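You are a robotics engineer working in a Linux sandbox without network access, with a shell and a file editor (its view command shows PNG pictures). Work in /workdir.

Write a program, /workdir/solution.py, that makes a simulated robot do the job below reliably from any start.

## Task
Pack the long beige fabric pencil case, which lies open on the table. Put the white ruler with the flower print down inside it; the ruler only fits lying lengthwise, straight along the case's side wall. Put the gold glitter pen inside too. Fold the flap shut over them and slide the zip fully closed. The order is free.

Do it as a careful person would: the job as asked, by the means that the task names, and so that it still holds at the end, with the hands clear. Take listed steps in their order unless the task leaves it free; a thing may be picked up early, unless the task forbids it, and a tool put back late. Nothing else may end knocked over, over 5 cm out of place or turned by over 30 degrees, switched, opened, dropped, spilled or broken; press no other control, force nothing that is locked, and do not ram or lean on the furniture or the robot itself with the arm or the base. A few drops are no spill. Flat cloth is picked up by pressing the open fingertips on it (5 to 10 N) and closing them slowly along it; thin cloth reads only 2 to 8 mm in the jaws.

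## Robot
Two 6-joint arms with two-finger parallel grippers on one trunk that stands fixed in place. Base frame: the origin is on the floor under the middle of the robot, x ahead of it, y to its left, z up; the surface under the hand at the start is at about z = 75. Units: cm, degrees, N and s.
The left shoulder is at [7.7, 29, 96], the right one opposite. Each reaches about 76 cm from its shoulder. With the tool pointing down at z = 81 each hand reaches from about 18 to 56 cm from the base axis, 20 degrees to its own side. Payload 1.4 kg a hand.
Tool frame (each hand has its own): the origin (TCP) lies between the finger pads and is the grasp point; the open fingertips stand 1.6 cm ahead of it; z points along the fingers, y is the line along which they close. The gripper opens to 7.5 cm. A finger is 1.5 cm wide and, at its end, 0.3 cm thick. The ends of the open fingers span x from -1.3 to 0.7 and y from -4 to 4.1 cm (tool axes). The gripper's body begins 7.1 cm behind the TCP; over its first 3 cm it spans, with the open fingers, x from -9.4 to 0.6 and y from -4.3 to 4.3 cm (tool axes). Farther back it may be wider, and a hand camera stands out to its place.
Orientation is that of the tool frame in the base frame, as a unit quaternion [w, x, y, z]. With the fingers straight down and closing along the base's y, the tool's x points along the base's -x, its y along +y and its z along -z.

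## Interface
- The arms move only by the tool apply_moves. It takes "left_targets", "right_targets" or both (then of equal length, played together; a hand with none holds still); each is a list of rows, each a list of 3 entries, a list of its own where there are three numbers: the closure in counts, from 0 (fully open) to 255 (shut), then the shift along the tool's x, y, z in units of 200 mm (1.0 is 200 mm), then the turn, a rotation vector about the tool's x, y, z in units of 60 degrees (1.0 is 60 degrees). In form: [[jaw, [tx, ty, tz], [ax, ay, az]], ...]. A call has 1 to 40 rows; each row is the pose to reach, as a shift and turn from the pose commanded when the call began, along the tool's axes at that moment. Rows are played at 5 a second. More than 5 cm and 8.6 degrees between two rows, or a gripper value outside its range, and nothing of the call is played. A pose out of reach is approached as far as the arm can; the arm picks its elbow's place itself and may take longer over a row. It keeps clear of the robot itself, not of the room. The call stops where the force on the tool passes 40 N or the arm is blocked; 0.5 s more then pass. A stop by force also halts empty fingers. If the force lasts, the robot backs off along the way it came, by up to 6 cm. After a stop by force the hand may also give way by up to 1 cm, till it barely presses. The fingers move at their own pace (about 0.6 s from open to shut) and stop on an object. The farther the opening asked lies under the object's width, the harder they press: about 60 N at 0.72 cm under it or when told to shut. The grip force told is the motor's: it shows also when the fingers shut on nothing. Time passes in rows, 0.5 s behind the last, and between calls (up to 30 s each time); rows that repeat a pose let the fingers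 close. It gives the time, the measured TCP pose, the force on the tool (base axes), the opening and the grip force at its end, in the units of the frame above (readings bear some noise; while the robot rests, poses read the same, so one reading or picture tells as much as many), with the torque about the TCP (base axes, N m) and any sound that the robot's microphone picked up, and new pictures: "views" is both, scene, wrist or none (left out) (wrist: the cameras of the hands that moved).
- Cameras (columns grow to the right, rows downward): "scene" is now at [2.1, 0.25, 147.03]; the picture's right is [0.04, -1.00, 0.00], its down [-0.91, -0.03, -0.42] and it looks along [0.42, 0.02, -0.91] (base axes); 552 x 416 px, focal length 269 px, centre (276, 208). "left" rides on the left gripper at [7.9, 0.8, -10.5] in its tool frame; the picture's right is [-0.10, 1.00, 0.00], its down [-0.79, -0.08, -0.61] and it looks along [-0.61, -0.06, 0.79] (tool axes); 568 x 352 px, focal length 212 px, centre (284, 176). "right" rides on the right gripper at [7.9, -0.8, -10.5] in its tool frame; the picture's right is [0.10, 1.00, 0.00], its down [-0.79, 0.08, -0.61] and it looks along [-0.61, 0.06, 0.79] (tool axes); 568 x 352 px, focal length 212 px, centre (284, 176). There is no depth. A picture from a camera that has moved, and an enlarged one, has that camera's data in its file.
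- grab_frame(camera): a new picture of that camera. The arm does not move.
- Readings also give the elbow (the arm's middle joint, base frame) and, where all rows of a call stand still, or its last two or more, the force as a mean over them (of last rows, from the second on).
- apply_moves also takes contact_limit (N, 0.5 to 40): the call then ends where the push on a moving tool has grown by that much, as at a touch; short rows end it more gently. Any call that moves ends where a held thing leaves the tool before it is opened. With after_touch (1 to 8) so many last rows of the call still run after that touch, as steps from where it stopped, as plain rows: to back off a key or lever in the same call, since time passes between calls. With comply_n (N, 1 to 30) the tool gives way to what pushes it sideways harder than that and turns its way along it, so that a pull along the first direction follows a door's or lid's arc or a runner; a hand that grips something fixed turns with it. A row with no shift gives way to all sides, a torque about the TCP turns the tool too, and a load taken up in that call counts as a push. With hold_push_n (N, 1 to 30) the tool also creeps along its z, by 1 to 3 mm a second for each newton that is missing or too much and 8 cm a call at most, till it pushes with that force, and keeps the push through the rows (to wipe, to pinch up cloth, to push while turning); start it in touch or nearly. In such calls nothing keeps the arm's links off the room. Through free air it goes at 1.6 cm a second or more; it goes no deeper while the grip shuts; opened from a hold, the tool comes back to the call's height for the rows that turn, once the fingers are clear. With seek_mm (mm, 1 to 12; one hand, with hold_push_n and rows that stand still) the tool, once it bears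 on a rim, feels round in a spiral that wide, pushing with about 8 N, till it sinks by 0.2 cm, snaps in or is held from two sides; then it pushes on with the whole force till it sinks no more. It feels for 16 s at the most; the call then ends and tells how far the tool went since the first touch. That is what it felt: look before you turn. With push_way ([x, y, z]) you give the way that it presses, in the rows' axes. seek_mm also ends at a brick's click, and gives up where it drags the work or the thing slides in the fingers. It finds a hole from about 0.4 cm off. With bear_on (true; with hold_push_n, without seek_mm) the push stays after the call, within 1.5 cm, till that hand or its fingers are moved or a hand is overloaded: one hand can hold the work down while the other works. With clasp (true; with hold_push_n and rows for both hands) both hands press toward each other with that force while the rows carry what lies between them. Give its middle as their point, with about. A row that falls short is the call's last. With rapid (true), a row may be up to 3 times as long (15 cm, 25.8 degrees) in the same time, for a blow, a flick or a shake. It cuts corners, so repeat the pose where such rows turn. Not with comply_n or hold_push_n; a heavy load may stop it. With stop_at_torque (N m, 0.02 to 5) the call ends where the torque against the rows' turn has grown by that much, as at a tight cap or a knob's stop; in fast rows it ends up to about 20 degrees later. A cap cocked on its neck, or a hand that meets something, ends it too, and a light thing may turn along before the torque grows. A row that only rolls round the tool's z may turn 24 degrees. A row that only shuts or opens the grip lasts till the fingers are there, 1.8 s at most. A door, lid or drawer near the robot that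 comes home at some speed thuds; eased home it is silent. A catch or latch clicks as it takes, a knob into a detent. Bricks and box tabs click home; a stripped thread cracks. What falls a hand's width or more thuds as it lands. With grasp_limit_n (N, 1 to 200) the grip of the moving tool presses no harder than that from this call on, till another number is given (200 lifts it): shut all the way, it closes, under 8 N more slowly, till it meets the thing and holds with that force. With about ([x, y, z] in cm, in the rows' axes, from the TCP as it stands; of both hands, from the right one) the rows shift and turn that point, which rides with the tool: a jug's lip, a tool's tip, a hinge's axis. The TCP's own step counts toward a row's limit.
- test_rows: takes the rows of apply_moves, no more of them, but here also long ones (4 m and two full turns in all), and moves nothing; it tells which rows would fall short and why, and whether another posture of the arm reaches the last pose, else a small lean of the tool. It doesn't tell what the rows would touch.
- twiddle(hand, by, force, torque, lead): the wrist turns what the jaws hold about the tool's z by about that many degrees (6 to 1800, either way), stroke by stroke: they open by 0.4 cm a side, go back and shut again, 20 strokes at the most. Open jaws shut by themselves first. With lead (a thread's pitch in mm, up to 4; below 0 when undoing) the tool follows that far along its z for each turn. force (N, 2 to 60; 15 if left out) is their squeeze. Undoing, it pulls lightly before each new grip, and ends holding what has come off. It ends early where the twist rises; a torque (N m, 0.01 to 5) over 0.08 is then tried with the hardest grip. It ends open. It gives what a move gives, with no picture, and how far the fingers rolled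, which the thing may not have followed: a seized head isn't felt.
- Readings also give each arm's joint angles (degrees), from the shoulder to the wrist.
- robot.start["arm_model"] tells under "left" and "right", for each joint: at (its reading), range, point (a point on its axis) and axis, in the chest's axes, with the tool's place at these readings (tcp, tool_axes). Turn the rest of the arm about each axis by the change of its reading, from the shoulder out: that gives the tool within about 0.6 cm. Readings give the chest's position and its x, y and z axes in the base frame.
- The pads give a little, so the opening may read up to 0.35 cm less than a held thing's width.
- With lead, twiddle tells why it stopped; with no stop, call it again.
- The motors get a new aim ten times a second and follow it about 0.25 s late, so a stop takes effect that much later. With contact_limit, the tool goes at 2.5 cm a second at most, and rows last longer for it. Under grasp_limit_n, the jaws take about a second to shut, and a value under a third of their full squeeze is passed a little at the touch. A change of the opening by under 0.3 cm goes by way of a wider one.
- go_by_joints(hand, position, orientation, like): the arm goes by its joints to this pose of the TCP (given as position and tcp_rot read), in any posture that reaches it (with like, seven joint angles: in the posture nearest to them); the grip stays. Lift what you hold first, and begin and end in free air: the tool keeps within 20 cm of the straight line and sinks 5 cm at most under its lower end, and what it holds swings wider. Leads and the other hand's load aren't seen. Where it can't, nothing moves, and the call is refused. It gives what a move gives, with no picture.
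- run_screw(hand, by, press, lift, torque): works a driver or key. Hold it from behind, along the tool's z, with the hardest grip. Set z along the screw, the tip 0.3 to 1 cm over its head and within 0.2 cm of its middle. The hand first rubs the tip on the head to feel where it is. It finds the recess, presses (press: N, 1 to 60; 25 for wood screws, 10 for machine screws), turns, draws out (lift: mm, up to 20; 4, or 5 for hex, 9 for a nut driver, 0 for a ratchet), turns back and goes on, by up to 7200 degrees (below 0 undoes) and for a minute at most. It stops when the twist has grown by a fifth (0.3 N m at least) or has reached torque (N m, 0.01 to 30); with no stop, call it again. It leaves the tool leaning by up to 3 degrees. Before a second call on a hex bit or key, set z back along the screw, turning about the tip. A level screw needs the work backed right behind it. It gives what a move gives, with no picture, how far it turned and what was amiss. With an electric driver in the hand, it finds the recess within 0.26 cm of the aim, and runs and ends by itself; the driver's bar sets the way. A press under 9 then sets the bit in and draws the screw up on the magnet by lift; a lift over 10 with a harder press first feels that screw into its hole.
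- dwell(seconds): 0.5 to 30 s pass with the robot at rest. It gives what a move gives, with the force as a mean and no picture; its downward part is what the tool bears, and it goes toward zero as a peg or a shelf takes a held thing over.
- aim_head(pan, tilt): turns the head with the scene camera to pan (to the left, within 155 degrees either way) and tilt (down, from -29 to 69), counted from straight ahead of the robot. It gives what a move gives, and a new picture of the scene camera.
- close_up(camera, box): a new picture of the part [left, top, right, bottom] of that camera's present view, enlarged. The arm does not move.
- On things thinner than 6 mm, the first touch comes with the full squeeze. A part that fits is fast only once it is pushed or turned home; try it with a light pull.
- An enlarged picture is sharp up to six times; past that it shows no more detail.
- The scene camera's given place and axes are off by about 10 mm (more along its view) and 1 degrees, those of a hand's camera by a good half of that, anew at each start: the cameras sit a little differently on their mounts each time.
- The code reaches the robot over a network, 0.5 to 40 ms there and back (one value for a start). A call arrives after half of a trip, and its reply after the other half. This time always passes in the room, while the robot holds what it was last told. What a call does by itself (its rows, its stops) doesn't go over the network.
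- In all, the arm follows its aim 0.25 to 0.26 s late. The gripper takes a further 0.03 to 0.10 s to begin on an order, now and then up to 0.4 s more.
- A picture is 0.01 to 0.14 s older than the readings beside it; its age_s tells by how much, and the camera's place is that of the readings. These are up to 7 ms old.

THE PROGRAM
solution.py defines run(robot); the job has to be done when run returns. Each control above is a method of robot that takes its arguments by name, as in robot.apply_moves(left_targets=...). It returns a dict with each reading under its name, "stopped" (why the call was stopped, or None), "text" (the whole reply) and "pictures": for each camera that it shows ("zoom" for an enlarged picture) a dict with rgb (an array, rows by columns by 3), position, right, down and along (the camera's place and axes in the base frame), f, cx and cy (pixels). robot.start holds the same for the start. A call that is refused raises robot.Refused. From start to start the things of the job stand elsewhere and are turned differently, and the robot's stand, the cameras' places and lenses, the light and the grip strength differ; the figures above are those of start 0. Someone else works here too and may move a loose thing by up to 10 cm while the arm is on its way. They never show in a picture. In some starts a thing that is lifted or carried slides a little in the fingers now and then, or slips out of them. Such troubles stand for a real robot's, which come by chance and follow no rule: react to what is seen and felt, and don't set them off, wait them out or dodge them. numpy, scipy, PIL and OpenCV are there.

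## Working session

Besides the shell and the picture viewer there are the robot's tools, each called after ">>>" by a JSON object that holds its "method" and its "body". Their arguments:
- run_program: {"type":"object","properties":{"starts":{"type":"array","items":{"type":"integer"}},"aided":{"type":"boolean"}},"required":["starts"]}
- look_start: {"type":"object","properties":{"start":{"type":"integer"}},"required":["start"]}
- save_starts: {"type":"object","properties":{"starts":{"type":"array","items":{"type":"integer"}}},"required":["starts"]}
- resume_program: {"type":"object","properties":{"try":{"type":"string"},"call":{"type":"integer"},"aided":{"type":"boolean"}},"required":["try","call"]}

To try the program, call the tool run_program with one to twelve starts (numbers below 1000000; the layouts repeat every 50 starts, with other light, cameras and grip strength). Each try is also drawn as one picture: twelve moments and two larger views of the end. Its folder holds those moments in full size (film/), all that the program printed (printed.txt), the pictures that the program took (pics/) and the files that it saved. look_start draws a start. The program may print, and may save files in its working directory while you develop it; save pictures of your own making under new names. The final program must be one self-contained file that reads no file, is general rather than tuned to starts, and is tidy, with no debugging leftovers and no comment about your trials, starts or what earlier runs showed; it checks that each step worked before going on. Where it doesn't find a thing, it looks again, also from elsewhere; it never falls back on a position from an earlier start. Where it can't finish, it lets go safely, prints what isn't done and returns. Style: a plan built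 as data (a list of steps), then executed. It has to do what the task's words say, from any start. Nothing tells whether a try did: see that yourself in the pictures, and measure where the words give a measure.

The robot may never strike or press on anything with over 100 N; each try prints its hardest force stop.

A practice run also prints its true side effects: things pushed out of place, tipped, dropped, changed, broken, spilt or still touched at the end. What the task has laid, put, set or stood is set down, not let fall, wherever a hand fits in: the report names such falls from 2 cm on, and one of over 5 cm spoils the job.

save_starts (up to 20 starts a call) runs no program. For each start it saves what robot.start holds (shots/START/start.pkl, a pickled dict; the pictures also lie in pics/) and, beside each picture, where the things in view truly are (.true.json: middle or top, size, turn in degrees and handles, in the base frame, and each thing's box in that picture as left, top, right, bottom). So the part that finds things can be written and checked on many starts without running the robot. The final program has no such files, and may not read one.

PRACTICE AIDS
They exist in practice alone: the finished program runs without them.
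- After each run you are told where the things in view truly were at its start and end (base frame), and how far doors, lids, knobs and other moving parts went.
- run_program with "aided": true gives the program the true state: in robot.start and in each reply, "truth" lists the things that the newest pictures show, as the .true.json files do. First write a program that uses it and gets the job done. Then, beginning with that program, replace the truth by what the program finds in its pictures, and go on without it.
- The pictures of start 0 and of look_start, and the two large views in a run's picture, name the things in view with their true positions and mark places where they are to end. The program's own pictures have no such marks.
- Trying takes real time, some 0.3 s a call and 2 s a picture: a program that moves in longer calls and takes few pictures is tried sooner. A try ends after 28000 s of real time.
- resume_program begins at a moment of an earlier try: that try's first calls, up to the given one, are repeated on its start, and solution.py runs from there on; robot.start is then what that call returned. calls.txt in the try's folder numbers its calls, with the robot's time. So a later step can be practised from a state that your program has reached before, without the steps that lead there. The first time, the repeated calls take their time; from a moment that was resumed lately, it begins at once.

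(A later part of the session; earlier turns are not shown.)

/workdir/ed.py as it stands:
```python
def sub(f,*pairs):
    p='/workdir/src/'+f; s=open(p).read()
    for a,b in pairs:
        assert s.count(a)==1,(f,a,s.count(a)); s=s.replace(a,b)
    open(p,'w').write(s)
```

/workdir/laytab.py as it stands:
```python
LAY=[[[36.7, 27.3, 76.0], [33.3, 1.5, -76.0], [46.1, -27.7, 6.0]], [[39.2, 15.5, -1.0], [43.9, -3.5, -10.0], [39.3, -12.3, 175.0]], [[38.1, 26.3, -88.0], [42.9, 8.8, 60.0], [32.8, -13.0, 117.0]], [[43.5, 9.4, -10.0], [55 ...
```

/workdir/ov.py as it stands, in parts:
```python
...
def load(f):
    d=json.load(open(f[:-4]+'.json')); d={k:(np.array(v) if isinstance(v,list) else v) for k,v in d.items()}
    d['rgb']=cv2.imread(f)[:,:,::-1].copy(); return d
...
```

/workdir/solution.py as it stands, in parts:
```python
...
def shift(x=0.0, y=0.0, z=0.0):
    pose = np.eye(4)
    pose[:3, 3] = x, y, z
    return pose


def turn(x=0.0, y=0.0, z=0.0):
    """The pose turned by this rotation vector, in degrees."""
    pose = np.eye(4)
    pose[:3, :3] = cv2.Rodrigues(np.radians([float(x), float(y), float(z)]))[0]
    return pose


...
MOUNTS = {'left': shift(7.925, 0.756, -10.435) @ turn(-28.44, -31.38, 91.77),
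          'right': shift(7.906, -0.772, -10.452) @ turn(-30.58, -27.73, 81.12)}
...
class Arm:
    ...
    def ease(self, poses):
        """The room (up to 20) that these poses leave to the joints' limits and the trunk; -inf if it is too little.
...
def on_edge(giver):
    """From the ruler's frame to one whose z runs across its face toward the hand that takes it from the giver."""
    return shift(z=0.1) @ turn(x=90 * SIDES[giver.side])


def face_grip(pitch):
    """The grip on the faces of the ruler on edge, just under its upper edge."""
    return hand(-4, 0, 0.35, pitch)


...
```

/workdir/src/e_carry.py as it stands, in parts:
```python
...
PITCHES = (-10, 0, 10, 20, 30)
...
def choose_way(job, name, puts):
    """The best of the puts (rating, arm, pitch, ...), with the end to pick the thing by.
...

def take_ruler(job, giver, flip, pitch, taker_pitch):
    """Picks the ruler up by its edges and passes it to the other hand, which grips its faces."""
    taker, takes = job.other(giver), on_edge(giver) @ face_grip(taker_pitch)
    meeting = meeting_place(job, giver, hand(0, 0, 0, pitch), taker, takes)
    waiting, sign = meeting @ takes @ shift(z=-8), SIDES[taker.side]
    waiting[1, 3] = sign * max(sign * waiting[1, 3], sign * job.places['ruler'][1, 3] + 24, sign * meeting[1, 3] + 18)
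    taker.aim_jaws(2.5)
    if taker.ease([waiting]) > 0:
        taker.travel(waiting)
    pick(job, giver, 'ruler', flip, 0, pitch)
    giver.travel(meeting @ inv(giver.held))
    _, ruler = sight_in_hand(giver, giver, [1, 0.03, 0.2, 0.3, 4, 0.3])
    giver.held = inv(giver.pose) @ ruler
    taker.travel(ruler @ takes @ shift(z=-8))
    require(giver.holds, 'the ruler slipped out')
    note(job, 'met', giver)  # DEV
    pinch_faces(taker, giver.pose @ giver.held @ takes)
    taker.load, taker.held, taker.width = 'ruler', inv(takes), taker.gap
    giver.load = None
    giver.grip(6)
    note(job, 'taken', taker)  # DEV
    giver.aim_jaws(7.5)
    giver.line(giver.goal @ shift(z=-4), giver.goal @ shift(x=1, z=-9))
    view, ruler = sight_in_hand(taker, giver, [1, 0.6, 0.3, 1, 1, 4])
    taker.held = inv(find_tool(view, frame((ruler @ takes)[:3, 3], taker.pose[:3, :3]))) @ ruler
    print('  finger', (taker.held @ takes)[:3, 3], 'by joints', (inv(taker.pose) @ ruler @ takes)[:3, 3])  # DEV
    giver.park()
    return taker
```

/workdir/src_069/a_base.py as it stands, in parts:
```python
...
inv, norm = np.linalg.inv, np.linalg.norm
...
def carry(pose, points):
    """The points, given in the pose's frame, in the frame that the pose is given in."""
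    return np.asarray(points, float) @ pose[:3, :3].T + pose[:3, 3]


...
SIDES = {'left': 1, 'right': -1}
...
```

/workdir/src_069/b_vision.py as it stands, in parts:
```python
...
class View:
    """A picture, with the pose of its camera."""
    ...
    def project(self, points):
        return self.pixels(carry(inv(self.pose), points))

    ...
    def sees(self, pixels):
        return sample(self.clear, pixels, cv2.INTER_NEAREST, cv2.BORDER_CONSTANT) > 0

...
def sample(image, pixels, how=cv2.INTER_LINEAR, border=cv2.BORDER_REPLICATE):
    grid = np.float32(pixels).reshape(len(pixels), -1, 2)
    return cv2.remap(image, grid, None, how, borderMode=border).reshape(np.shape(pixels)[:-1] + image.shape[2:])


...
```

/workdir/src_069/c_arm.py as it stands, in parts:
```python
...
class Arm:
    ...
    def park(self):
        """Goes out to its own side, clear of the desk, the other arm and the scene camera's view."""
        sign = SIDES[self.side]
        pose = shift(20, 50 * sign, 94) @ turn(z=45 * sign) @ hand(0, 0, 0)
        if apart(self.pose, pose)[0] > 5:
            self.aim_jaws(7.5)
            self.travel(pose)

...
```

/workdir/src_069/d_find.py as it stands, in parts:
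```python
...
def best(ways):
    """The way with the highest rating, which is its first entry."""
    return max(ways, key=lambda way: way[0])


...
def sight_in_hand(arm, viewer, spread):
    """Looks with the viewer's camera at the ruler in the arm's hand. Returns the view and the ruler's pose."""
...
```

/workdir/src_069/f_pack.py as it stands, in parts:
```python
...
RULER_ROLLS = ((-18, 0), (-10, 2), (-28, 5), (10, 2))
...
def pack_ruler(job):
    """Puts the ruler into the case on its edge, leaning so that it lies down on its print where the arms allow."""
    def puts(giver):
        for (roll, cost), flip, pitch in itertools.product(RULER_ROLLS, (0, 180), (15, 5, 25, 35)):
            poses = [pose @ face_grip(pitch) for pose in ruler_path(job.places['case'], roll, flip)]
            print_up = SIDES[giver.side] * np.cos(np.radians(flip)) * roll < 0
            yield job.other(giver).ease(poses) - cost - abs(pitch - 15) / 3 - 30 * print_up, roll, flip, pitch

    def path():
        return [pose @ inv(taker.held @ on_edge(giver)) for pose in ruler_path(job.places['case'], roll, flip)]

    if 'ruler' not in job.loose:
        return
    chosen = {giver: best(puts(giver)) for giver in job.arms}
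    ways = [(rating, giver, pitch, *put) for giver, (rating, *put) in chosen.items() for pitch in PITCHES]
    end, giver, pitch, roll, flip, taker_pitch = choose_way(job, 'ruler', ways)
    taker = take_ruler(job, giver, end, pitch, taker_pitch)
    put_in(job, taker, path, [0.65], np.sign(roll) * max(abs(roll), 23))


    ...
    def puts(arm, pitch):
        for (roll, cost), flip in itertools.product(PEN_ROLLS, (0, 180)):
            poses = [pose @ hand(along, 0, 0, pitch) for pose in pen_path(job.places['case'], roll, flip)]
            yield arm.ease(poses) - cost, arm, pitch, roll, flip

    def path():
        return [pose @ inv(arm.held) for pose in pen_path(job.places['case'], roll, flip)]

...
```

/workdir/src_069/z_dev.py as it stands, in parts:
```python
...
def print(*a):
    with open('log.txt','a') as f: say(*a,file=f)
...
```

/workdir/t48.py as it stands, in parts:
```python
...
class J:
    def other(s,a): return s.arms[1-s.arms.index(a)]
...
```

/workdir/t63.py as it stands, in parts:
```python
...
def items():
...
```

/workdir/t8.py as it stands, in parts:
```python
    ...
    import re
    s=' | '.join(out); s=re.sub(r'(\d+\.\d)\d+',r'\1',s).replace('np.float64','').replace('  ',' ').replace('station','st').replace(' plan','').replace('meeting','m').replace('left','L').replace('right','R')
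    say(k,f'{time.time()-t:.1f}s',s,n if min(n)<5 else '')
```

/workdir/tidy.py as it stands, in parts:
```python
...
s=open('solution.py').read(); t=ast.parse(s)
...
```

View /workdir/m.png

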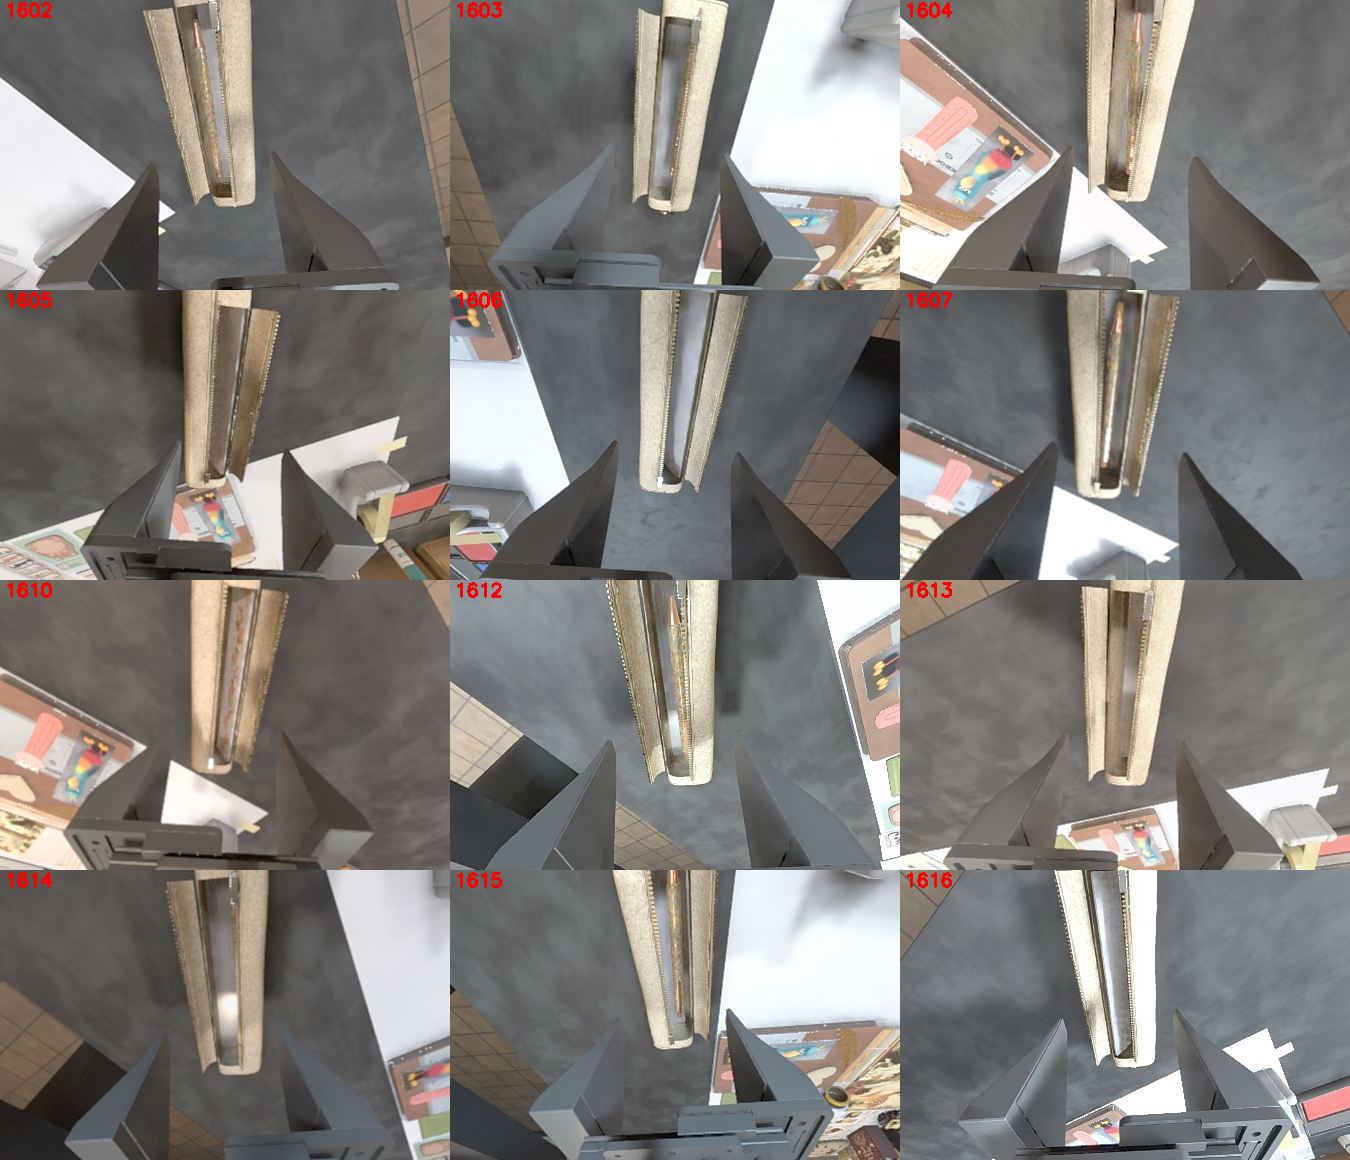

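View /workdir/m2.png

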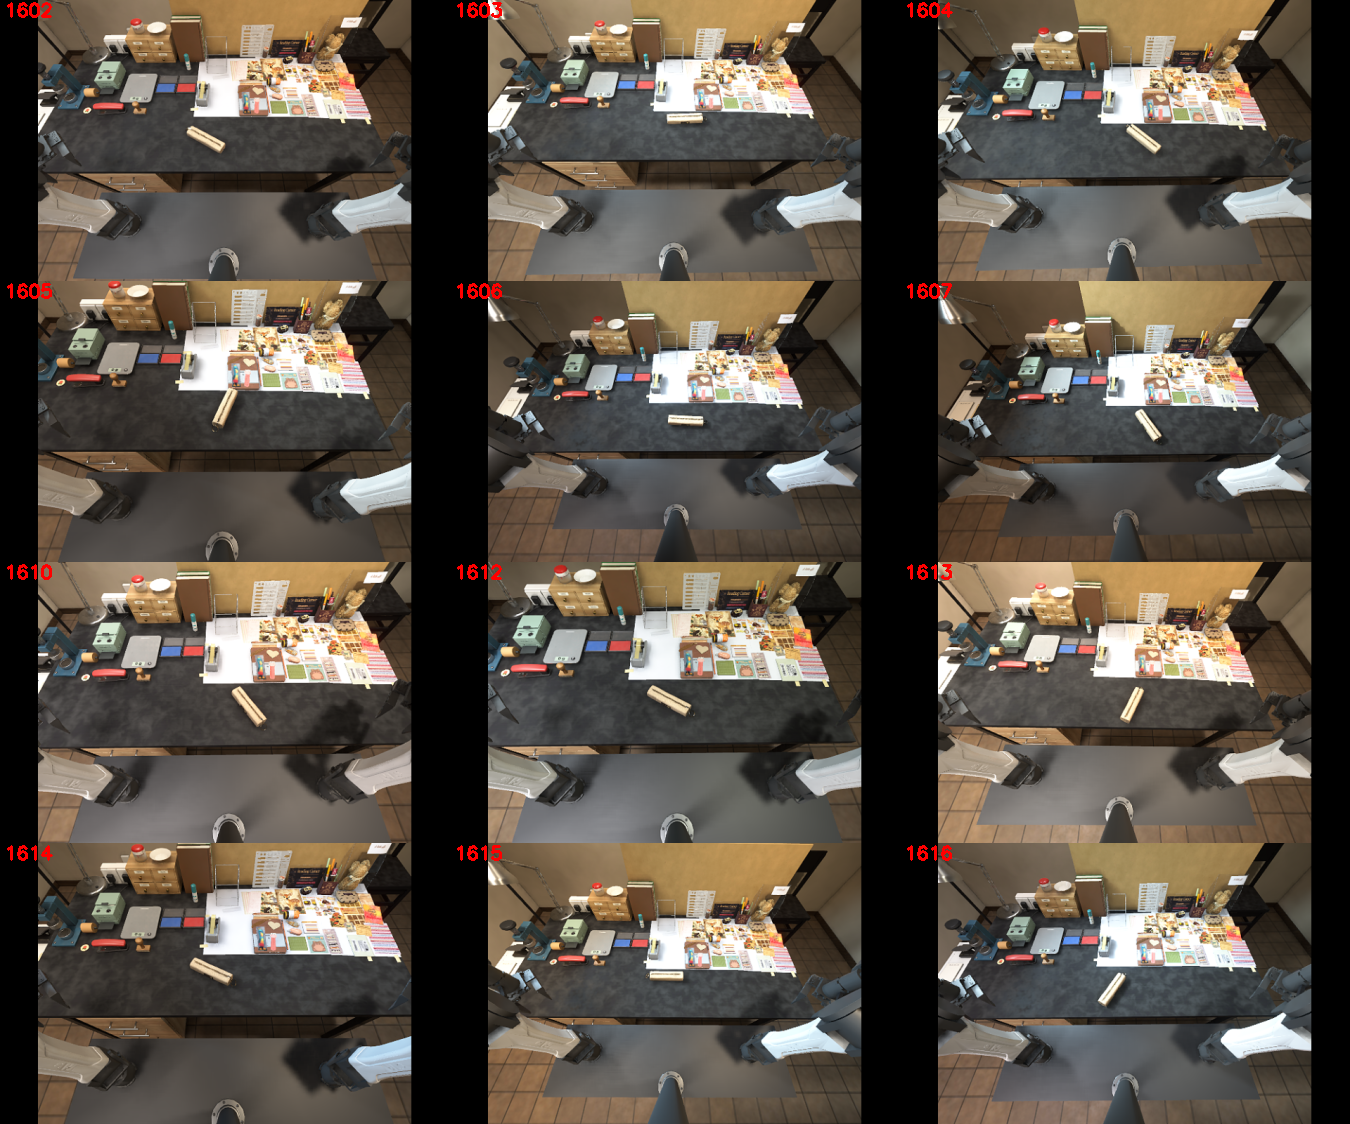

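```bash
cd /workdir; python - <<'E'
import glob,cv2,numpy as np,os
d='runs/070_start1610'
fs=sorted((f for f in glob.glob(d+'/pics/*.png') if ('left' in f or 'right' in f) and '/000_' not in f),key=lambda f:int(os.path.basename(f).split('_')[0]))[10:26]
A=[]
for f in fs:
    im=cv2.resize(cv2.imread(f),(340,211),interpolation=cv2.INTER_AREA); cv2.putText(im,os.path.basename(f)[:-4],(4,14),0,.5,(0,0,255),1); A.append(im)
cv2.imwrite('m.png',np.vstack([np.hstack(A[i:i+4]) for i in range(0,16,4)]))
E
sed -n '/^class Job/,$p' src/d_find.py | head -250
```

```text
class Job:
    """What is known of the robot and of the things on the desk."""

    def __init__(self, robot):
        self.robot, self.reply = robot, robot.start
        self.arms = [Arm(self, side) for side in SIDES]
        self.loose = ['case', 'ruler', 'pen']
        self.places, self.shapes = {}, dict(SHAPES)
        self.edge = None  # the x of the desk's front edge
        self.home = None  # where the case lay before the hands touched it
        self.shots = []  # the hands' pictures of it there, each after its arm and joint angles
        self.slider = None  # points between which the fingers last had the slider
        self.scenes, self.scene_error = [], np.eye(4)  # the scene camera's views straight ahead

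    def other(self, arm):
        return self.arms[1 - self.arms.index(arm)]


def box_around(view, points, margin, least):
    """The part of the picture around these points, for a close-up at least this many pixels wide."""
    pixels, size = view.project(points), np.array(view.clear.shape[::-1])
    half = size * np.clip(max(np.ptp(pixels, axis=0) / size) * margin, least / size[0], 1) / 2
    middle = np.clip((pixels.min(0) + pixels.max(0)) / 2, half, size - half)
    return np.r_[middle - half, middle + half].astype(int).tolist()


def front_edge(view):
    """The x at which the floor gives way to the desk's top, which is brighter and bluer."""
    xs = np.arange(12, 42, 0.5)
    grid = prism(xs, [(y, DESK) for y in range(-30, 31)]).reshape(len(xs), -1, 3)
    blue = np.log(sample(view.soft, view.project(grid))[..., 2] + 12)
    return xs[np.median(np.gradient(blue, axis=0), 1).argmax()]


def is_background(job, pose):
    """Tells whether this place still looks as it did at first, when none of the things lay there."""
    first, now = job.scenes[0], job.scenes[-1]
    pixels = first.project(carry(pose, np.mgrid[-5:6, -1:1:9j, 0:1][..., 0].T))
    change = np.where(first.sees(pixels), norm(sample(now.soft - first.soft, pixels), axis=2), np.inf)
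    return np.median(change.max(0)) < 50


def find_on_desk(job, view, name):
    """The thing's place in the scene camera's view, checked in a close-up, or None."""
    last, found, enough = job.places.get(name), [], 1.4
    yaws, flips = (np.arange(0, 360, 6), (0, 180)) if name == 'case' else (np.arange(0, 180, 4), (0,))
    if name == 'case' and last is not None:
        yaws, flips, enough = heading(last) + np.arange(-60, 61, 6), (0,), 1.25
    for tone, shape in itertools.product((BRIGHT, WARM), SHAPES[name]):
        rough = [hit for y in (-30, 0, 30)
                 for hit in rough_places(view, tone, shape, shift(42, y, DESK), (20, 15), yaws, 3, 0.3)]
        for score, guess in sorted(rough, key=lambda hit: -hit[0])[:3]:
            box = box_around(view, carry(guess, CORNERS[name]), 1.6, 110)
            close = View(job.robot.close_up(camera='scene', box=box)['pictures']['zoom'])
            quality, pose = best(search(close, shape, guess @ turn(z=flip), [1, 1, 0.01, 0.01, 0.01, 4], 2)
                                 for flip in flips)
            moved = 0 if last is None else apart(last, pose)[0]
            doubt = np.clip(moved - 13, 0, 12) / 100 + 0.5 * (moved > 9 and is_background(job, pose))
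            found.append((quality + score - doubt, pose))
            if found[-1][0] > 1.7:
                break
        print('survey', name, np.round([f[0] for f in found], 2))  # DEV
        if best(found)[0] > 1.5:
            break
    rating, pose = best(found)
    return pose if rating > enough else None


def resting(case, pose):
    """The pose that the ruler takes if it is let down from this one onto the desk and the case."""
    flat = shift(*pose[:2, 3], DESK) @ turn(z=heading(pose))
    skin = carry(inv(flat) @ case, SKIN)
    under = np.vstack([skin[(abs(skin) < RULER.max(0))[:, :2].all(1)], RULER * [1, 1, 0]])
    slopes = np.mgrid[-0.6:0.6:41j, -0.3:0.3:7j].reshape(2, -1).T
    heights = (under[:, 2] - slopes @ under[:, :2].T).max(1) + 0.2 * norm(slopes, axis=1)
    tilt, roll = np.degrees(np.arctan(slopes[heights.argmin()]))
    return flat @ shift(z=heights.min()) @ turn(y=-tilt) @ turn(x=roll)


def ruler_fits(view, case, near):
    """Fits (quality, pose) of the ruler to white things near this place, as it would rest there.

    A fit straight along the case counts for less, since the case's own top can look alike.
    """
    eye, margins = view.pose[:3, 3], prism(range(-7, 8), [(-1.25, 0.2), (1.25, 0.2)])
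    middle = shift(*near[:2, 3], DESK)
    for _, flat in rough_places(view, BLUE, [RULER + 2.5 * UP], middle, (13, 13), range(0, 180, 4), 3):
        ray = flat[:3, 3] + 2.5 * UP - eye
        for height in DESK + np.array([0, 1.5, 2.5, 3.5, 4.5]):
            guess = frame(eye + ray * (height - eye[2]) / ray[2], flat[:3, :3])
            guess = resting(case, guess) if height > DESK else guess
            if abs(guess[2, 3] - height) < 0.9:
                quality, pose = refine(view, [RULER], guess, [1.5, 1, 0.25, 4, 2, 4])
                red, _, blue = np.median(sample(view.soft, view.project(carry(pose, margins))), 0)
                if blue > 0.85 * red:
                    yield quality - 0.2 * (abs(carry(inv(case) @ pose, margins)[:, 1]) < 4).all(), pose


def ruler_at_case(job, near):
    """The pose of the ruler on or at the case, near this place, as a hand's camera shows it; or None."""
    case = job.places['case']
    for arm in job.arms:
        with contextlib.suppress(Trouble):
            arm.travel(viewpoints(arm, shift(*near[:2, 3], DESK + 2), 1)[0])
            view = arm.look()
            arm.park()
            quality, pose = max(ruler_fits(view, case, near), key=lambda found: found[0], default=(0, case))
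            dev_prop(job, arm, 'ruler', view, quality, pose, near)  # DEV
            if quality > 0.75:
                return pose if is_propped(pose) else level(pose)
    return None


def new_gold(view, case, old, old_case):
    """How much each pixel has turned golden, from 0 to 1, since the old view from about the same place."""
    def tones(image):
        return np.log(cv2.GaussianBlur(image, (0, 0), 1.2) + 12) @ np.float32([(1, 6, 12), (1, 0, -12), (1, -6, 0)]) / 3

    def aligned(pose, z):
        square = prism((-9, 9), [(-3, z), (3, z)])
        corners = np.float32([old.project(carry(old_case, square)), view.project(carry(pose, square))])
        return tones(cv2.warpPerspective(old.rgb, cv2.getPerspectiveTransform(*corners), view.clear.shape[::-1]))

    now, by_case, by_desk = tones(view.rgb), aligned(case, 3.5), aligned(old_case, 0.5)
    change = np.min([norm(now - np.roll(then, step, (0, 1)), axis=2)
                     for then in (by_case, by_desk) for step in itertools.product((-2, 0, 2), repeat=2)], 0)
    fabric = np.median(sample(by_case, view.project(carry(case, prism(range(-8, 9), [(1.2, 4)]))))[:, 1])
    golden = np.clip(1 + (now[..., 1] - max(fabric, 0.6)) / 0.3, 0, 1)
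    return cv2.GaussianBlur(np.clip(4 * change - 0.3, 0, 1) * golden, (0, 0), 2)


def likeliest_pen(votes):
    """The mean vote and the pose of the pen that has the most votes(points) along it, in the case's frame."""
    def rated(lines):
        points = lines[:, None, :3] + np.linspace(-7, 7, 22)[:, None] * unit(lines[:, None, 3:])
        return votes(points).mean(1) - abs(points[..., 2] - points[..., 2].clip(PEN_RADIUS, 7)).max(1)

    random = np.random.default_rng(0)
    grid = np.mgrid[-20:20:0.5, -15:15:0.5, 0.5:7:0.5].reshape(3, 80, -1).T
    a, b = random.choice(grid.reshape(-1, 3)[np.argsort(-votes(grid).ravel())[:400]], (2, 6000))
    lines = np.c_[a + random.uniform(size=(len(a), 1)) * (b - a), unit(b - a)][norm(b - a, axis=1) > 2]
    for size in np.geomspace(1.5, 0.1, 12):
        lines = np.repeat(lines[np.argsort(-rated(lines))[:30]], 50, 0)
        lines += size * random.normal(size=lines.shape) * np.repeat([0.3, 0.05], 3)
        lines[:, :3] += size * random.normal(size=(len(lines), 1)) * lines[:, 3:]
    rating, (x, y, z, *way) = best(zip(rated(lines), lines))
    yaw, tilt = np.degrees([np.arctan2(way[1], way[0]), np.arcsin(unit(way)[2])])
    if abs(tilt) < 8 and z < CASE_TOP + PEN_RADIUS:
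        z, tilt = CASE_TOP * (z > 2.6) + PEN_RADIUS, 0
    return rating, shift(x, y, z) @ turn(z=yaw) @ turn(y=-tilt) @ shift(z=-PEN_RADIUS)


def behind_case(eye, points):
    """Tells, in the case's frame, which of the points it hides from the eye."""
    x, y, _ = np.moveaxis(points + (eye - points) * (3.6 - points[..., 2:]) / (eye[2] - points[..., 2:]), -1, 0)
    through_slot, over_case = (abs(x) < 7.9) & (abs(y + 1.6) < 1.7), (abs(x) < 9.2) & (abs(y + 0.6) < 3)
    return (points[..., 2] < 3.6) & np.where((abs(points[..., :2]) < [9.2, 2.4]).all(-1), ~through_slot, over_case)


def pen_at_case(job):
    """The pose of the pen on, at or in the case, from what is new in a hand's views of the case; or None."""
    def votes(points):
        total, count = 0.3, 1
        for view, case, gold in looks:
            pixels = view.project(carry(case, points))
            seen = view.sees(pixels) & ~behind_case(carry(inv(case), view.pose[:3, 3]), points)
            total, count = total + seen * sample(gold, pixels), count + seen
        return total / count

    arm, looks = min(job.arms, key=lambda arm: norm(arm_root(arm.side) - job.home[:3, 3])), []
    for _, angles, picture in [shot for shot in job.shots if shot[0] is arm]:
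        tool = place(arm.side, angles + arm.offsets)
        arm.travel(tool)
        old, view = hand_view(picture, tool, arm.mount, 7.5), arm.look()
        _, old_case = search(old, OPEN_CASE, job.home, LYING, 2)
        quality, case = search(view, OPEN_CASE, job.places['case'], LYING, 2)
        if quality > 0.6:
            looks.append((view, case, new_gold(view, case, old, old_case)))
    arm.park()
    rating, pose = likeliest_pen(votes)
    dev_pen(job, looks, rating, pose if looks else None)  # DEV
    return job.places['case'] @ pose if rating > 0.55 else None


def is_at_case(job, pose):
    """Tells whether a thing that lay or fell here may be touching the case."""
    axis = carry(inv(job.places['case']) @ pose, prism(range(-8, 9, 2), [(0, 0)]))
    return (abs(axis[:, :2] - [1.5, -0.8]) < [14, 7]).all(1).any()


def is_at_slot(job, pose, within):
    """Tells whether a thing in this pose has its middle, seen from above, this near to that of the opening."""
    return (abs((inv(job.places['case']) @ pose)[:2, 3] - [0, -1]) < within).all()


def look_at_case(job, found, last):
    """Mends what the scene camera has found, if the thing being packed may have landed on the case or behind it."""
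    if 'ruler' in job.loose:
        near = [pose for pose in (job.places['ruler'], last['ruler']) if is_at_case(job, pose)]
        pose = ruler_at_case(job, near[0]) if near else None
        if pose is not None:
            found['ruler'] = job.places['ruler'] = pose
    elif 'pen' in job.loose and (found['pen'] is None or is_propped(last['pen']) and is_at_case(job, last['pen'])):
        pose = pen_at_case(job)
        if pose is None:
            return
        low = carry(pose, CORNERS['pen'])[:, 2].max() < DESK + CASE_TOP
        if not is_at_slot(job, pose, 3 if low else (1.5, 1.2)):
            found['pen'] = job.places['pen'] = pose
        elif found['pen'] is None:
            job.places['pen'] = pose


def survey(job):
    """Finds the loose things with the scene camera, turning the head if one is missing."""
    for arm in job.arms:
        arm.park()
    found, last = {}, dict(job.places)
    for pan, tilt in ((0, 62), (25, 55), (-25, 55)):
        view = View(job.robot.aim_head(pan=pan, tilt=tilt)['pictures']['scene'])
        job.scenes += [] if pan else [view]
        for arm in job.arms:
            view.hide_balls(arm.balls(arm.pose))
        for name in job.loose:
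            if found.get(name) is None:
                found[name] = find_on_desk(job, view, name)
            if found[name] is not None:
                view.hide(carry(found[name], CORNERS[name]), 1)
                job.places[name] = job.scene_error @ found[name]
        if all(found[name] is not None for name in job.loose):
            break
    if job.home is not None and len(job.loose) > 1:
        look_at_case(job, found, last)
    for name in [name for name in job.loose if found[name] is None]:
        require(job.home is not None and name != 'case' and is_at_slot(job, job.places[name], 3),
                f'the {name} is not seen on the desk')
        print(f'The {name} fell at the opening of the case and is not on the desk: it is taken to be inside.')
        job.loose.remove(name)


def viewpoints(arm, case, count=5):
    """Poses that show the arm the whole case, with joint angles as unlike as can be."""
    poses = [shift(*case[:3, 3]) @ turn(x, y) @ turn(z=z) @ hand(-3.5, 0, 14.5)
             for x in range(-45, 46, 15) for y in range(-45, 46, 15) for z in range(0, 360, 30) if np.hypot(x, y) < 55]
    poses = [pose for pose in poses if arm.height(pose) > 9.5 and arm.ease([pose]) > 10]
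    require(poses, f'the {arm.side} hand can get no view of the case')
    angles = np.array([arm.joints(pose) for pose in poses]) * [1, 1, 1, 1, 1, 0.5]
    chosen = [int(np.argmin([pose[2, 2] for pose in poses]))]
    while len(chosen) < count:
        chosen.append(int(norm(angles[:, None] - angles[chosen], axis=2).min(1).argmax()))
```

View /workdir/m.png

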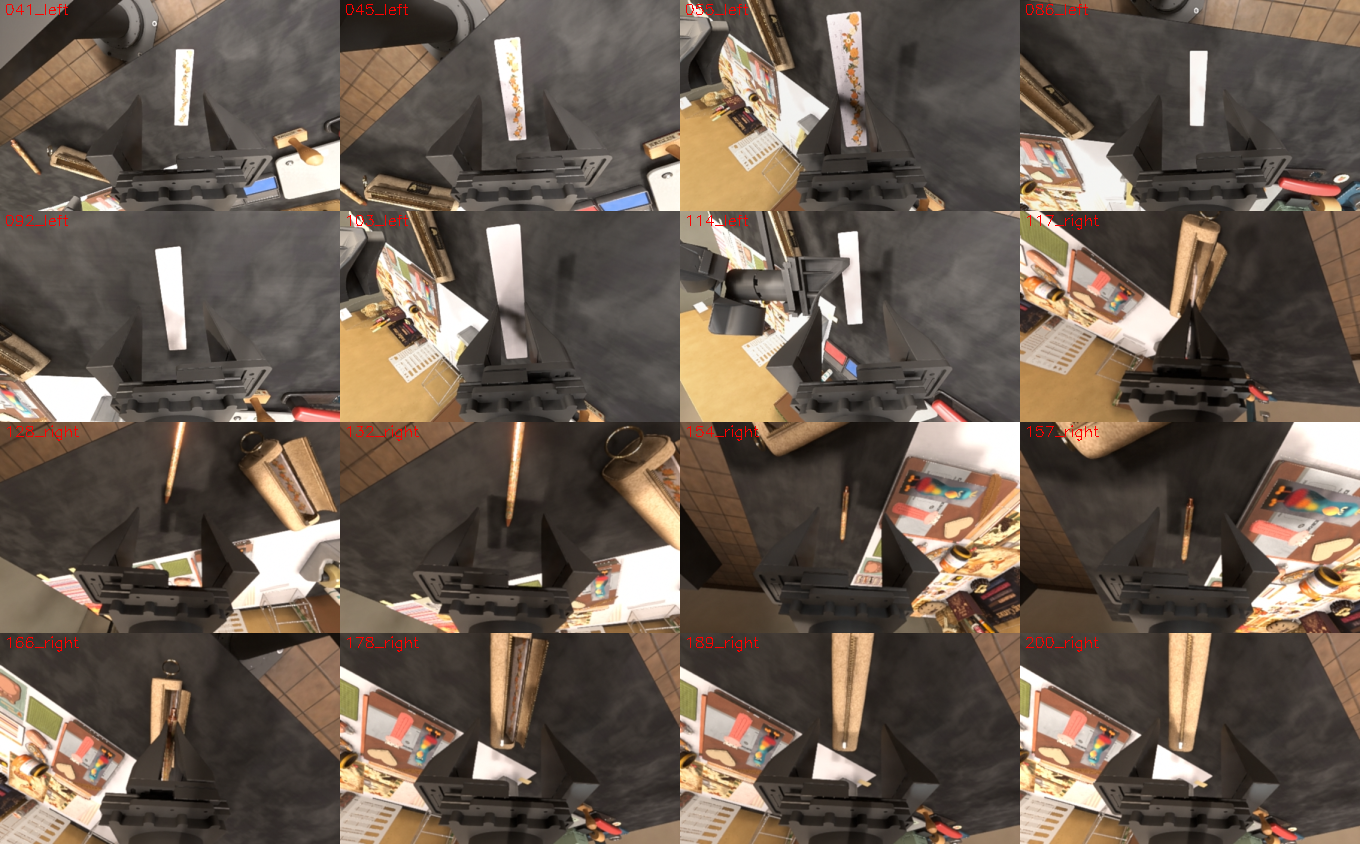

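```bash
cd /workdir; grep -H -o "RULER tilt [0-9]*" runs/0[56]*/log.txt | awk '{t=$3; b=(t<60)?"up":(t<100)?"edge":(t<150)?"lean":"down"; c[b]++; if(t<100)print} END{for(k in c)print k,c[k]}'; sed -n '/^def sight_in_hand/,/^def [a-z]*[^d](/p' src/d_find.py | head -30; cat > t107.py <<'E'
import sys,glob,pickle,os
sys.path.insert(0,'src')
from g_close import *
def spread(view, ruler):
    points = carry(ruler, np.mgrid[-7:-2:0.1, -1:1:0.1, 0.2:1].reshape(3, -1).T)
    warmth = np.log(sample(view.soft, view.project(points)) + 12) @ [1, 0, -1]
    return np.ptp(np.percentile(warmth, (20, 90)))
R=[]
for d in sorted(glob.glob('runs/0[4-6]*_start*')):
    if not os.path.exists(d+'/log.pkl'): continue
    for k,e in enumerate(pickle.load(open(d+'/log.pkl','rb'))):
        if e['kind']=='load' and e['name']=='ruler' and e['gap']>2 and 'floral ruler' in e['truth']:
            v=View(dict(rgb=e['rgb'],f=e['f'],cx=284,cy=176,right=[1,0,0],down=[0,1,0],along=[0,0,1],position=[0,0,0]),e['cam'])
            R.append((spread(v,e['pose']),e['truth']['floral ruler']['tilt'],d[5:],k))
up=sorted(r for r in R if r[1]<90); dn=sorted(r for r in R if r[1]>=90)
print(len(up),[(round(r[0],2),*r[1:]) for r in up[:8]]); print(len(dn),[(round(r[0],2),*r[1:]) for r in dn[-8:]])
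E
python t107.py | sed 's/np.float64//g'
```

```text
runs/050_start31/log.txt:RULER tilt 1
runs/058_start1421/log.txt:RULER tilt 54
runs/058_start1425/log.txt:RULER tilt 0
runs/058_start1433/log.txt:RULER tilt 91
runs/059_start1472/log.txt:RULER tilt 0
runs/060_start1407/log.txt:RULER tilt 90
runs/060_start1423/log.txt:RULER tilt 97
runs/065_start1410/log.txt:RULER tilt 94
runs/067_start1441/log.txt:RULER tilt 0
edge 4
lean 17
down 62
up 5
def sight_in_hand(arm, viewer, spread):
    """Looks with the viewer's camera at the ruler in the arm's hand. Returns the view and the ruler's pose."""
    view = viewer.look()
    if viewer is not arm:
        view.hide(carry(arm.pose, fingers(arm.gap)))
    quality, pose = refine(view, [RULER], arm.pose @ arm.held, spread, 20)
    dev_load(arm, view, quality, pose)  # DEV
    require(quality > 0.6, 'the ruler is not seen in the hand')
    return view, pose
178 [((0.41), 35, '053_start1326', 2), ((0.42), 36, '068_start1520', 7), ((0.52), 35, '059_start1488', 2), ((0.56), 36, '045_start720', 4), ((0.57), 35, '058_start1405', 2), ((0.61), 36, '050_start42', 7), ((0.62), 36, '045_start537', 2), ((0.62), 36, '040_start355', 2)]
7 [((0.01), 122, '042_start541', 4), ((0.01), 147, '058_start1421', 6), ((0.01), 147, '045_start529', 4), ((0.01), 145, '059_start1472', 4), ((0.02), 147, '050_start31', 5), ((0.02), 148, '067_start1441', 10), ((0.02), 144, '067_start1441', 5)]
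```

```bash
cd /workdir; grep -h -E "ruler plan|let go|Trying" runs/058_start1425/log.txt | cut -c1-150; grep -h "ruler plan" runs/06*/log.txt | sed -E 's/.*\(-?[0-9]+, (-?[0-9]+),.*/\1/' | sort | uniq -c; python - <<'E'
from ed import sub
sub('e_carry.py',
('''def take_ruler(job, giver, flip, pitch, taker_pitch):
    """Picks the ruler up by its edges and passes it to the other hand, which grips its faces."""
''','''def upper_face(view, ruler):
    """Which face of the ruler is up: 1 for the one with the orange flowers, -1 for the blank one."""
    points = carry(ruler, np.mgrid[-7:-2:0.1, -1:1:0.1, 0.2:1].reshape(3, -1).T)
    warmth = np.log(sample(view.soft, view.project(points)) + 12) @ [1, 0, -1]
    return 1 if np.ptp(np.percentile(warmth, (20, 90))) > 0.15 else -1


def take_ruler(job, giver, flip, pitch, taker_pitch):
    """Picks the ruler up by its edges and passes it to the other hand, which grips its faces. Tells which was up."""
'''),
('''    _, ruler = sight_in_hand(giver, giver, [1, 0.03, 0.2, 0.3, 4, 0.3])
    giver.held = inv(giver.pose) @ ruler
''','''    view, ruler = sight_in_hand(giver, giver, [1, 0.03, 0.2, 0.3, 4, 0.3])
    giver.held, face = inv(giver.pose) @ ruler, upper_face(view, ruler)
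'''),
('''    giver.park()
    return taker
''','''    giver.park()
    return face
'''))
sub('f_pack.py',
('''    def puts(giver):
        for (roll, cost), flip, pitch in itertools.product(RULER_ROLLS, (0, 180), (15, 5, 25, 35)):
''','''    def puts(giver, face=1, pitches=(15, 5, 25, 35)):
        for (roll, cost), flip, pitch in itertools.product(RULER_ROLLS, (0, 180), pitches):
'''),
("print_up = SIDES[giver.side] * np.cos","print_up = face * SIDES[giver.side] * np.cos"),
('''    ways = [(rating, giver, pitch, *put) for giver, (rating, *put) in chosen.items() for pitch in PITCHES]
    end, giver, pitch, roll, flip, taker_pitch = choose_way(job, 'ruler', ways)
    taker = take_ruler(job, giver, end, pitch, taker_pitch)
''','''    ways = [(rating, giver, pitch, put[-1]) for giver, (rating, *put) in chosen.items() for pitch in PITCHES]
    end, giver, pitch, taker_pitch = choose_way(job, 'ruler', ways)
    taker, face = job.other(giver), take_ruler(job, giver, end, pitch, taker_pitch)
    _, roll, flip, _ = best(puts(giver, face, [taker_pitch]))
    print('ruler face', face, best(puts(giver, face, [taker_pitch])), 'else', best(puts(giver, -face, [taker_pitch])))  # DEV
'''))
E
sed -n '/^def pack_ruler/,/^def pack_pen/p' src/f_pack.py; sed -n '/def ease/,/def [a-z]*(self.*:$/p' src/c_arm.py; sed -n '/def travel/,/def park/p' src/c_arm.py; cat t48.py | head -40
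```

```text
ruler plan 22 180 left (0, 10, 0, 15)
Trying to put the ruler into the case: the left arm stopped short: stopped in row 12 (left hand): the held thing left the tool; the commanded pose is 
ruler plan -9 0 left (0, -10, 0, 5)
  [159s] let go r gap 0.69 miss [ 0.07 -0.07 -0.16] | ruler in case [-0.1  -0.49  0.4 ] z[0.3 0.5] yaw 0 tilt 0 | case [ 0.91 -0.74 -0.02] -2 t0 flap 
  [198s] let go r gap 0.33 miss [-0.27 -0.04 -0.17] | pen in case [ 1.14 -0.79  1.1 ] z[0.5 1.7] yaw 2 tilt 0 RULER tilt 0 | case [ 1.21 -0.71  0.  ] 
     12 -10
     35 -18
     29 10
def pack_ruler(job):
    """Puts the ruler into the case on its edge, leaning so that it lies down on its print where the arms allow."""
    def puts(giver, face=1, pitches=(15, 5, 25, 35)):
        for (roll, cost), flip, pitch in itertools.product(RULER_ROLLS, (0, 180), pitches):
            poses = [pose @ face_grip(pitch) for pose in ruler_path(job.places['case'], roll, flip)]
            print_up = face * SIDES[giver.side] * np.cos(np.radians(flip)) * roll < 0
            yield job.other(giver).ease(poses) - cost - abs(pitch - 15) / 3 - 30 * print_up, roll, flip, pitch

    def path():
        return [pose @ inv(taker.held @ on_edge(giver)) for pose in ruler_path(job.places['case'], roll, flip)]

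    if 'ruler' not in job.loose:
        return
    chosen = {giver: best(puts(giver)) for giver in job.arms}
    ways = [(rating, giver, pitch, put[-1]) for giver, (rating, *put) in chosen.items() for pitch in PITCHES]
    end, giver, pitch, taker_pitch = choose_way(job, 'ruler', ways)
    taker, face = job.other(giver), take_ruler(job, giver, end, pitch, taker_pitch)
    _, roll, flip, _ = best(puts(giver, face, [taker_pitch]))
    print('ruler face', face, best(puts(giver, face, [taker_pitch])), 'else', best(puts(giver, -face, [taker_pitch])))  # DEV
    put_in(job, taker, path, [0.65], np.sign(roll) * max(abs(roll), 23))


def pack_pen(job):
    def ease(self, poses):
        """The room (up to 20) that these poses leave to the joints' limits and the trunk; -inf if it is too little.

        Poses like those that the arm has failed to reach rate lower.
        """
        q = np.array([self.joints(pose) for pose in poses])
        trunk = min((carry(pose, [WRIST, self.mount[:3, 3]])[:, 0] - [21, 19]).min() for pose in poses)
        room = min(q[:, 2].min() - 31, 165 - q[:, 2].max(), ([88, 88, 118] - abs(q[:, 3:])).min(), 4 * trunk)
        unlike = [min(norm((pose - bad) * [1, 1, 1, 0.05]) for pose in poses) for bad in self.balked]
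        return min(room, 20) - 25 * np.exp(-2 * np.square(unlike)).sum() if room >= 4 else -np.inf

    def height(self, pose):
    def travel(self, pose):
        """A long move: the joints turn evenly, the TCP keeps as straight as the reach allows, nothing swings low."""
        here, q0, q1 = self.pose, solve(self.side, self.pose), solve(self.side, pose)
        count = int(max(apart(here, pose)[0] / 3.5, abs(q1 - q0).max() / 6)) + 1

        def on_way(t, straightness):
            swung = place(self.side, q0 + t * (q1 - q0))
            bent = shift(*straightness * ((1 - t) * here + t * pose - swung)[:3, 3]) @ swung
            return shift(z=max((1 - t) * self.height(here) + t * self.height(pose) - self.height(bent), 0)) @ bent

        paths = [[on_way(t, straightness) for t in np.arange(1, count + 1) / count] for straightness in (1, 0.5, 0)]
        self.follow(max(paths, key=lambda path: min(40, *(solve(self.side, pose)[2] for pose in path))))

    def park(self):
import numpy as np, solution as S, sys, itertools
from laytab import LAY
np.set_printoptions(precision=1,suppress=True,linewidth=170)
class A(S.Arm):
    def __init__(s,side): s.side=side; s.offsets=np.zeros(6); s.mount=S.MOUNTS[side]; s.balked=[]
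class J:
    def other(s,a): return s.arms[1-s.arms.index(a)]
class Done(Exception): pass
def pick(job,arm,name,flip,along,pitch):
    lying=job.places[name]@S.turn(z=flip); raise Done(f"{arm.side[0]} p{pitch} a{along} elbow {arm.joints(lying@S.hand(along,0,0,pitch))[2]:.0f}")
S.pick=pick
S.take_ruler=lambda job,giver,flip,pitch,tp: pick(job,giver,'ruler',flip,0,pitch)
out=[]
S.print=lambda *a: out.append(' '.join(str(x) for x in a[:3]))
for k,(r,c,p) in enumerate(LAY):
    j=J(); j.arms=[A('left'),A('right')]; j.loose=['case','ruler','pen']
    j.places={n:S.shift(t[0],t[1],75)@S.turn(z=t[2]) for n,t in (('ruler',r),('case',c),('pen',p))}
    s=str(k)
    for f in (S.pack_ruler,S.pack_pen):
        out.clear()
        try: f(j)
        except (Done,S.Trouble) as e: s+=f" | {out[0][:18]:18} {str(e):26}"
    print(s)
```

```bash
cd /workdir; python - <<'E'
from ed import sub
sub('f_pack.py',("- 30 * print_up","- 60 * print_up"))
E
python build.py final; python tidy.py; awk 'length>120{print FNR": "length}' solution.py; cat > t108.py <<'E'
import numpy as np, sys, importlib
from laytab import LAY
def plans(mod,face):
    S=importlib.import_module(mod)
    class A(S.Arm):
        def __init__(s,side): s.side=side; s.offsets=np.zeros(6); s.mount=S.MOUNTS[side]; s.balked=[]
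    class J:
        def other(s,a): return s.arms[1-s.arms.index(a)]
    class Done(Exception): pass
    def pick(*a): raise Done('relay')
    def take(job,giver,flip,pitch,tp):
        t=job.other(giver); t.held=S.inv(S.on_edge(giver)@S.face_grip(tp)); job.w=(giver.side,flip,pitch,tp); return t if mod!='solution' else face
    def put(job,arm,path,gaps,lean):
        up=(path()[-1]@arm.held)[2,2]*face; raise Done(f'{job.w} lean {lean} ease {arm.ease(path()):.0f} print z {up:.2f}')
    S.pick,S.take_ruler,S.put_in=pick,take,put
    out=[]
    for k,(r,c,p) in enumerate(LAY):
        j=J(); j.arms=[A('left'),A('right')]; j.loose=['case','ruler','pen']
        j.places={n:S.shift(t[0],t[1],75)@S.turn(z=t[2]) for n,t in (('ruler',r),('case',c),('pen',p))}
        try: S.pack_ruler(j)
        except (Done,S.Trouble) as e: out.append(str(e))
    return out
a,b,c=plans('final_069',1),plans('solution',1),plans('solution',-1)
print('changed',[(k,x,y) for k,(x,y) in enumerate(zip(a,b)) if x!=y])
print('print up',[k for k,x in enumerate(b) if 'z 0' in x],[(k,x) for k,x in enumerate(c) if 'z 0' in x], 'relay',b.count('relay')); print(c[:4]); print(sorted(int(x.split('ease ')[1].split()[0]) for x in c if 'ease' in x))
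E
python t108.py
```

```text
used once: ['run']
undefined: set()
changed [(34, "('left', 180, 0, 5) lean 23 ease 11 print z 0.17", 'relay')]
print up [] [(3, "('left', 0, 0, 15) lean -23 ease 20 print z 0.31"), (9, "('right', 0, 0, 15) lean 23 ease 20 print z 0.17"), (15, "('left', 180, 0, 15) lean 23 ease 20 print z 0.17"), (18, "('left', 0, 0, 15) lean -23 ease 20 print z 0.31"), (26, "('left', 180, 0, 25) lean -23 ease 20 print z 0.31"), (27, "('left', 0, 0, 15) lean 23 ease 20 print z 0.17"), (29, "('left', 0, 0, 15) lean 23 ease 20 print z 0.17"), (32, "('left', 180, 0, 15) lean 23 ease 20 print z 0.17"), (38, "('left', 180, -10, 25) lean 23 ease 20 print z 0.17"), (41, "('left', 0, 0, 15) lean -23 ease 20 print z 0.31"), (42, "('left', 0, 0, 5) lean -23 ease 9 print z 0.31"), (43, "('left', 180, 0, 15) lean -23 ease 20 print z 0.31")] relay 2
["('left', 0, 0, 15) lean 23 ease 20 print z -0.17", "('left', 0, 0, 15) lean -23 ease 20 print z -0.31", "('left', 0, 0, 15) lean -23 ease 20 print z -0.31", "('left', 0, 0, 15) lean -23 ease 20 print z 0.31"]
[7, 8, 9, 9, 9, 9, 10, 16, 16, 18, 20, 20, 20, 20, 20, 20, 20, 20, 20, 20, 20, 20, 20, 20, 20, 20, 20, 20, 20, 20, 20, 20, 20, 20, 20, 20, 20, 20, 20, 20, 20, 20, 20, 20, 20, 20, 20, 20]
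```

```bash
cd /workdir; cat > t109.py <<'E'
import sys,glob,pickle,os
sys.path.insert(0,'src')
from g_close import *
def spread(view, ruler):
    points = carry(ruler, np.mgrid[-7:4:0.1, -0.9:0.9:0.1, 0.2:1].reshape(3, -1).T)
    warmth = np.log(sample(view.soft, view.project(points)) + 12) @ [1, 0, -1]
    return np.ptp(np.percentile(warmth[view.sees(view.project(points))], (20, 90)))
R=[]
for d in sorted(glob.glob('runs/0[4-6]*_start*')):
    if not os.path.exists(d+'/log.pkl'): continue
    for k,e in enumerate(pickle.load(open(d+'/log.pkl','rb'))):
        if e['kind']=='sight' and e['name']=='ruler' and 'floral ruler' in e['truth']:
            t=e['truth']['floral ruler']
            if norm(e['pose'][:3,3]-t['centre'])>3.5: continue
            v=View(dict(rgb=e['rgb'],f=e['f'],cx=284,cy=176,right=[1,0,0],down=[0,1,0],along=[0,0,1],position=[0,0,0]),e['cam'])
            R.append((spread(v,e['pose']),t['tilt'],d[5:],k,round(e['tool'][2,3]-e['pose'][2,3])))
for near in (0,1):
    up=sorted(r for r in R if r[1]<90 and (r[4]<8)==near); dn=sorted(r for r in R if r[1]>=90 and (r[4]<8)==near)
    print(len(up),[(round(r[0],2),*r[1:]) for r in up[:6]]); print(len(dn),[(round(r[0],2),*r[1:]) for r in dn[-6:]])
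E
python t109.py | sed 's/np.float64//g'; sed -n '/^def sight(/,/^def sight_by/p' src/d_find.py
```

```text
367 [((0.07), 17, '050_start14', 12, 12), ((0.08), 17, '050_start14', 13, 8), ((0.09), 0, '045_start537', 0, 12), ((0.11), 0, '050_start42', 5, 12), ((0.16), 0, '041_start420', 12, 12), ((0.16), 0, '068_start1535', 0, 12)]
11 [((0.01), 180, '067_start1441', 8, 12), ((0.02), 180, '067_start1441', 6, 12), ((0.02), 180, '058_start1421', 4, 12), ((0.03), 180, '050_start31', 3, 12), ((0.06), 170, '050_start96', 6, 12), ((0.06), 180, '050_start31', 4, 8)]
287 [((0.25), 0, '047_start11', 6, 5), ((0.25), 8, '047_start11', 9, 4), ((0.25), 0, '050_start42', 6, 5), ((0.29), 0, '048_start23', 9, 5), ((0.3), 0, '041_start420', 13, 5), ((0.32), 1, '049_start28', 4, 5)]
9 [((0.01), 179, '042_start541', 3, 5), ((0.01), 180, '045_start529', 3, 5), ((0.02), 180, '067_start1441', 4, 5), ((0.06), 180, '067_start1441', 9, 5), ((0.07), 180, '067_start1441', 7, 5), ((0.14), 170, '050_start96', 7, 5)]
def sight(job, arm, name, span=3.0):
    """Takes the thing's place from the hand's camera. Returns the view and the first of its shapes that fits."""
    view, propped = arm.look(), name == 'ruler' and is_propped(job.places[name])
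    if arm.load:
        view.hide(carry(arm.pose @ arm.held, CORNERS[arm.load]), 8)
    view.hide_balls(job.other(arm).balls(job.other(arm).pose))
    spread = PROPPED if propped else LYING
    fits = [(*search(view, shape, job.places[name], spread, span), shape) for shape in job.shapes[name]]
    quality, pose, shape = next(found for found in fits if found[0] > best(fits)[0] - 0.18)
    dev_sight(job, arm, name, view, quality, pose, shape)  # DEV
    require(quality > 0.7, f'the {name} is not where it was')
    job.places[name] = pose if propped else level(pose)
    return view, shape


def sight_by_case(job, arm, name, span):
```

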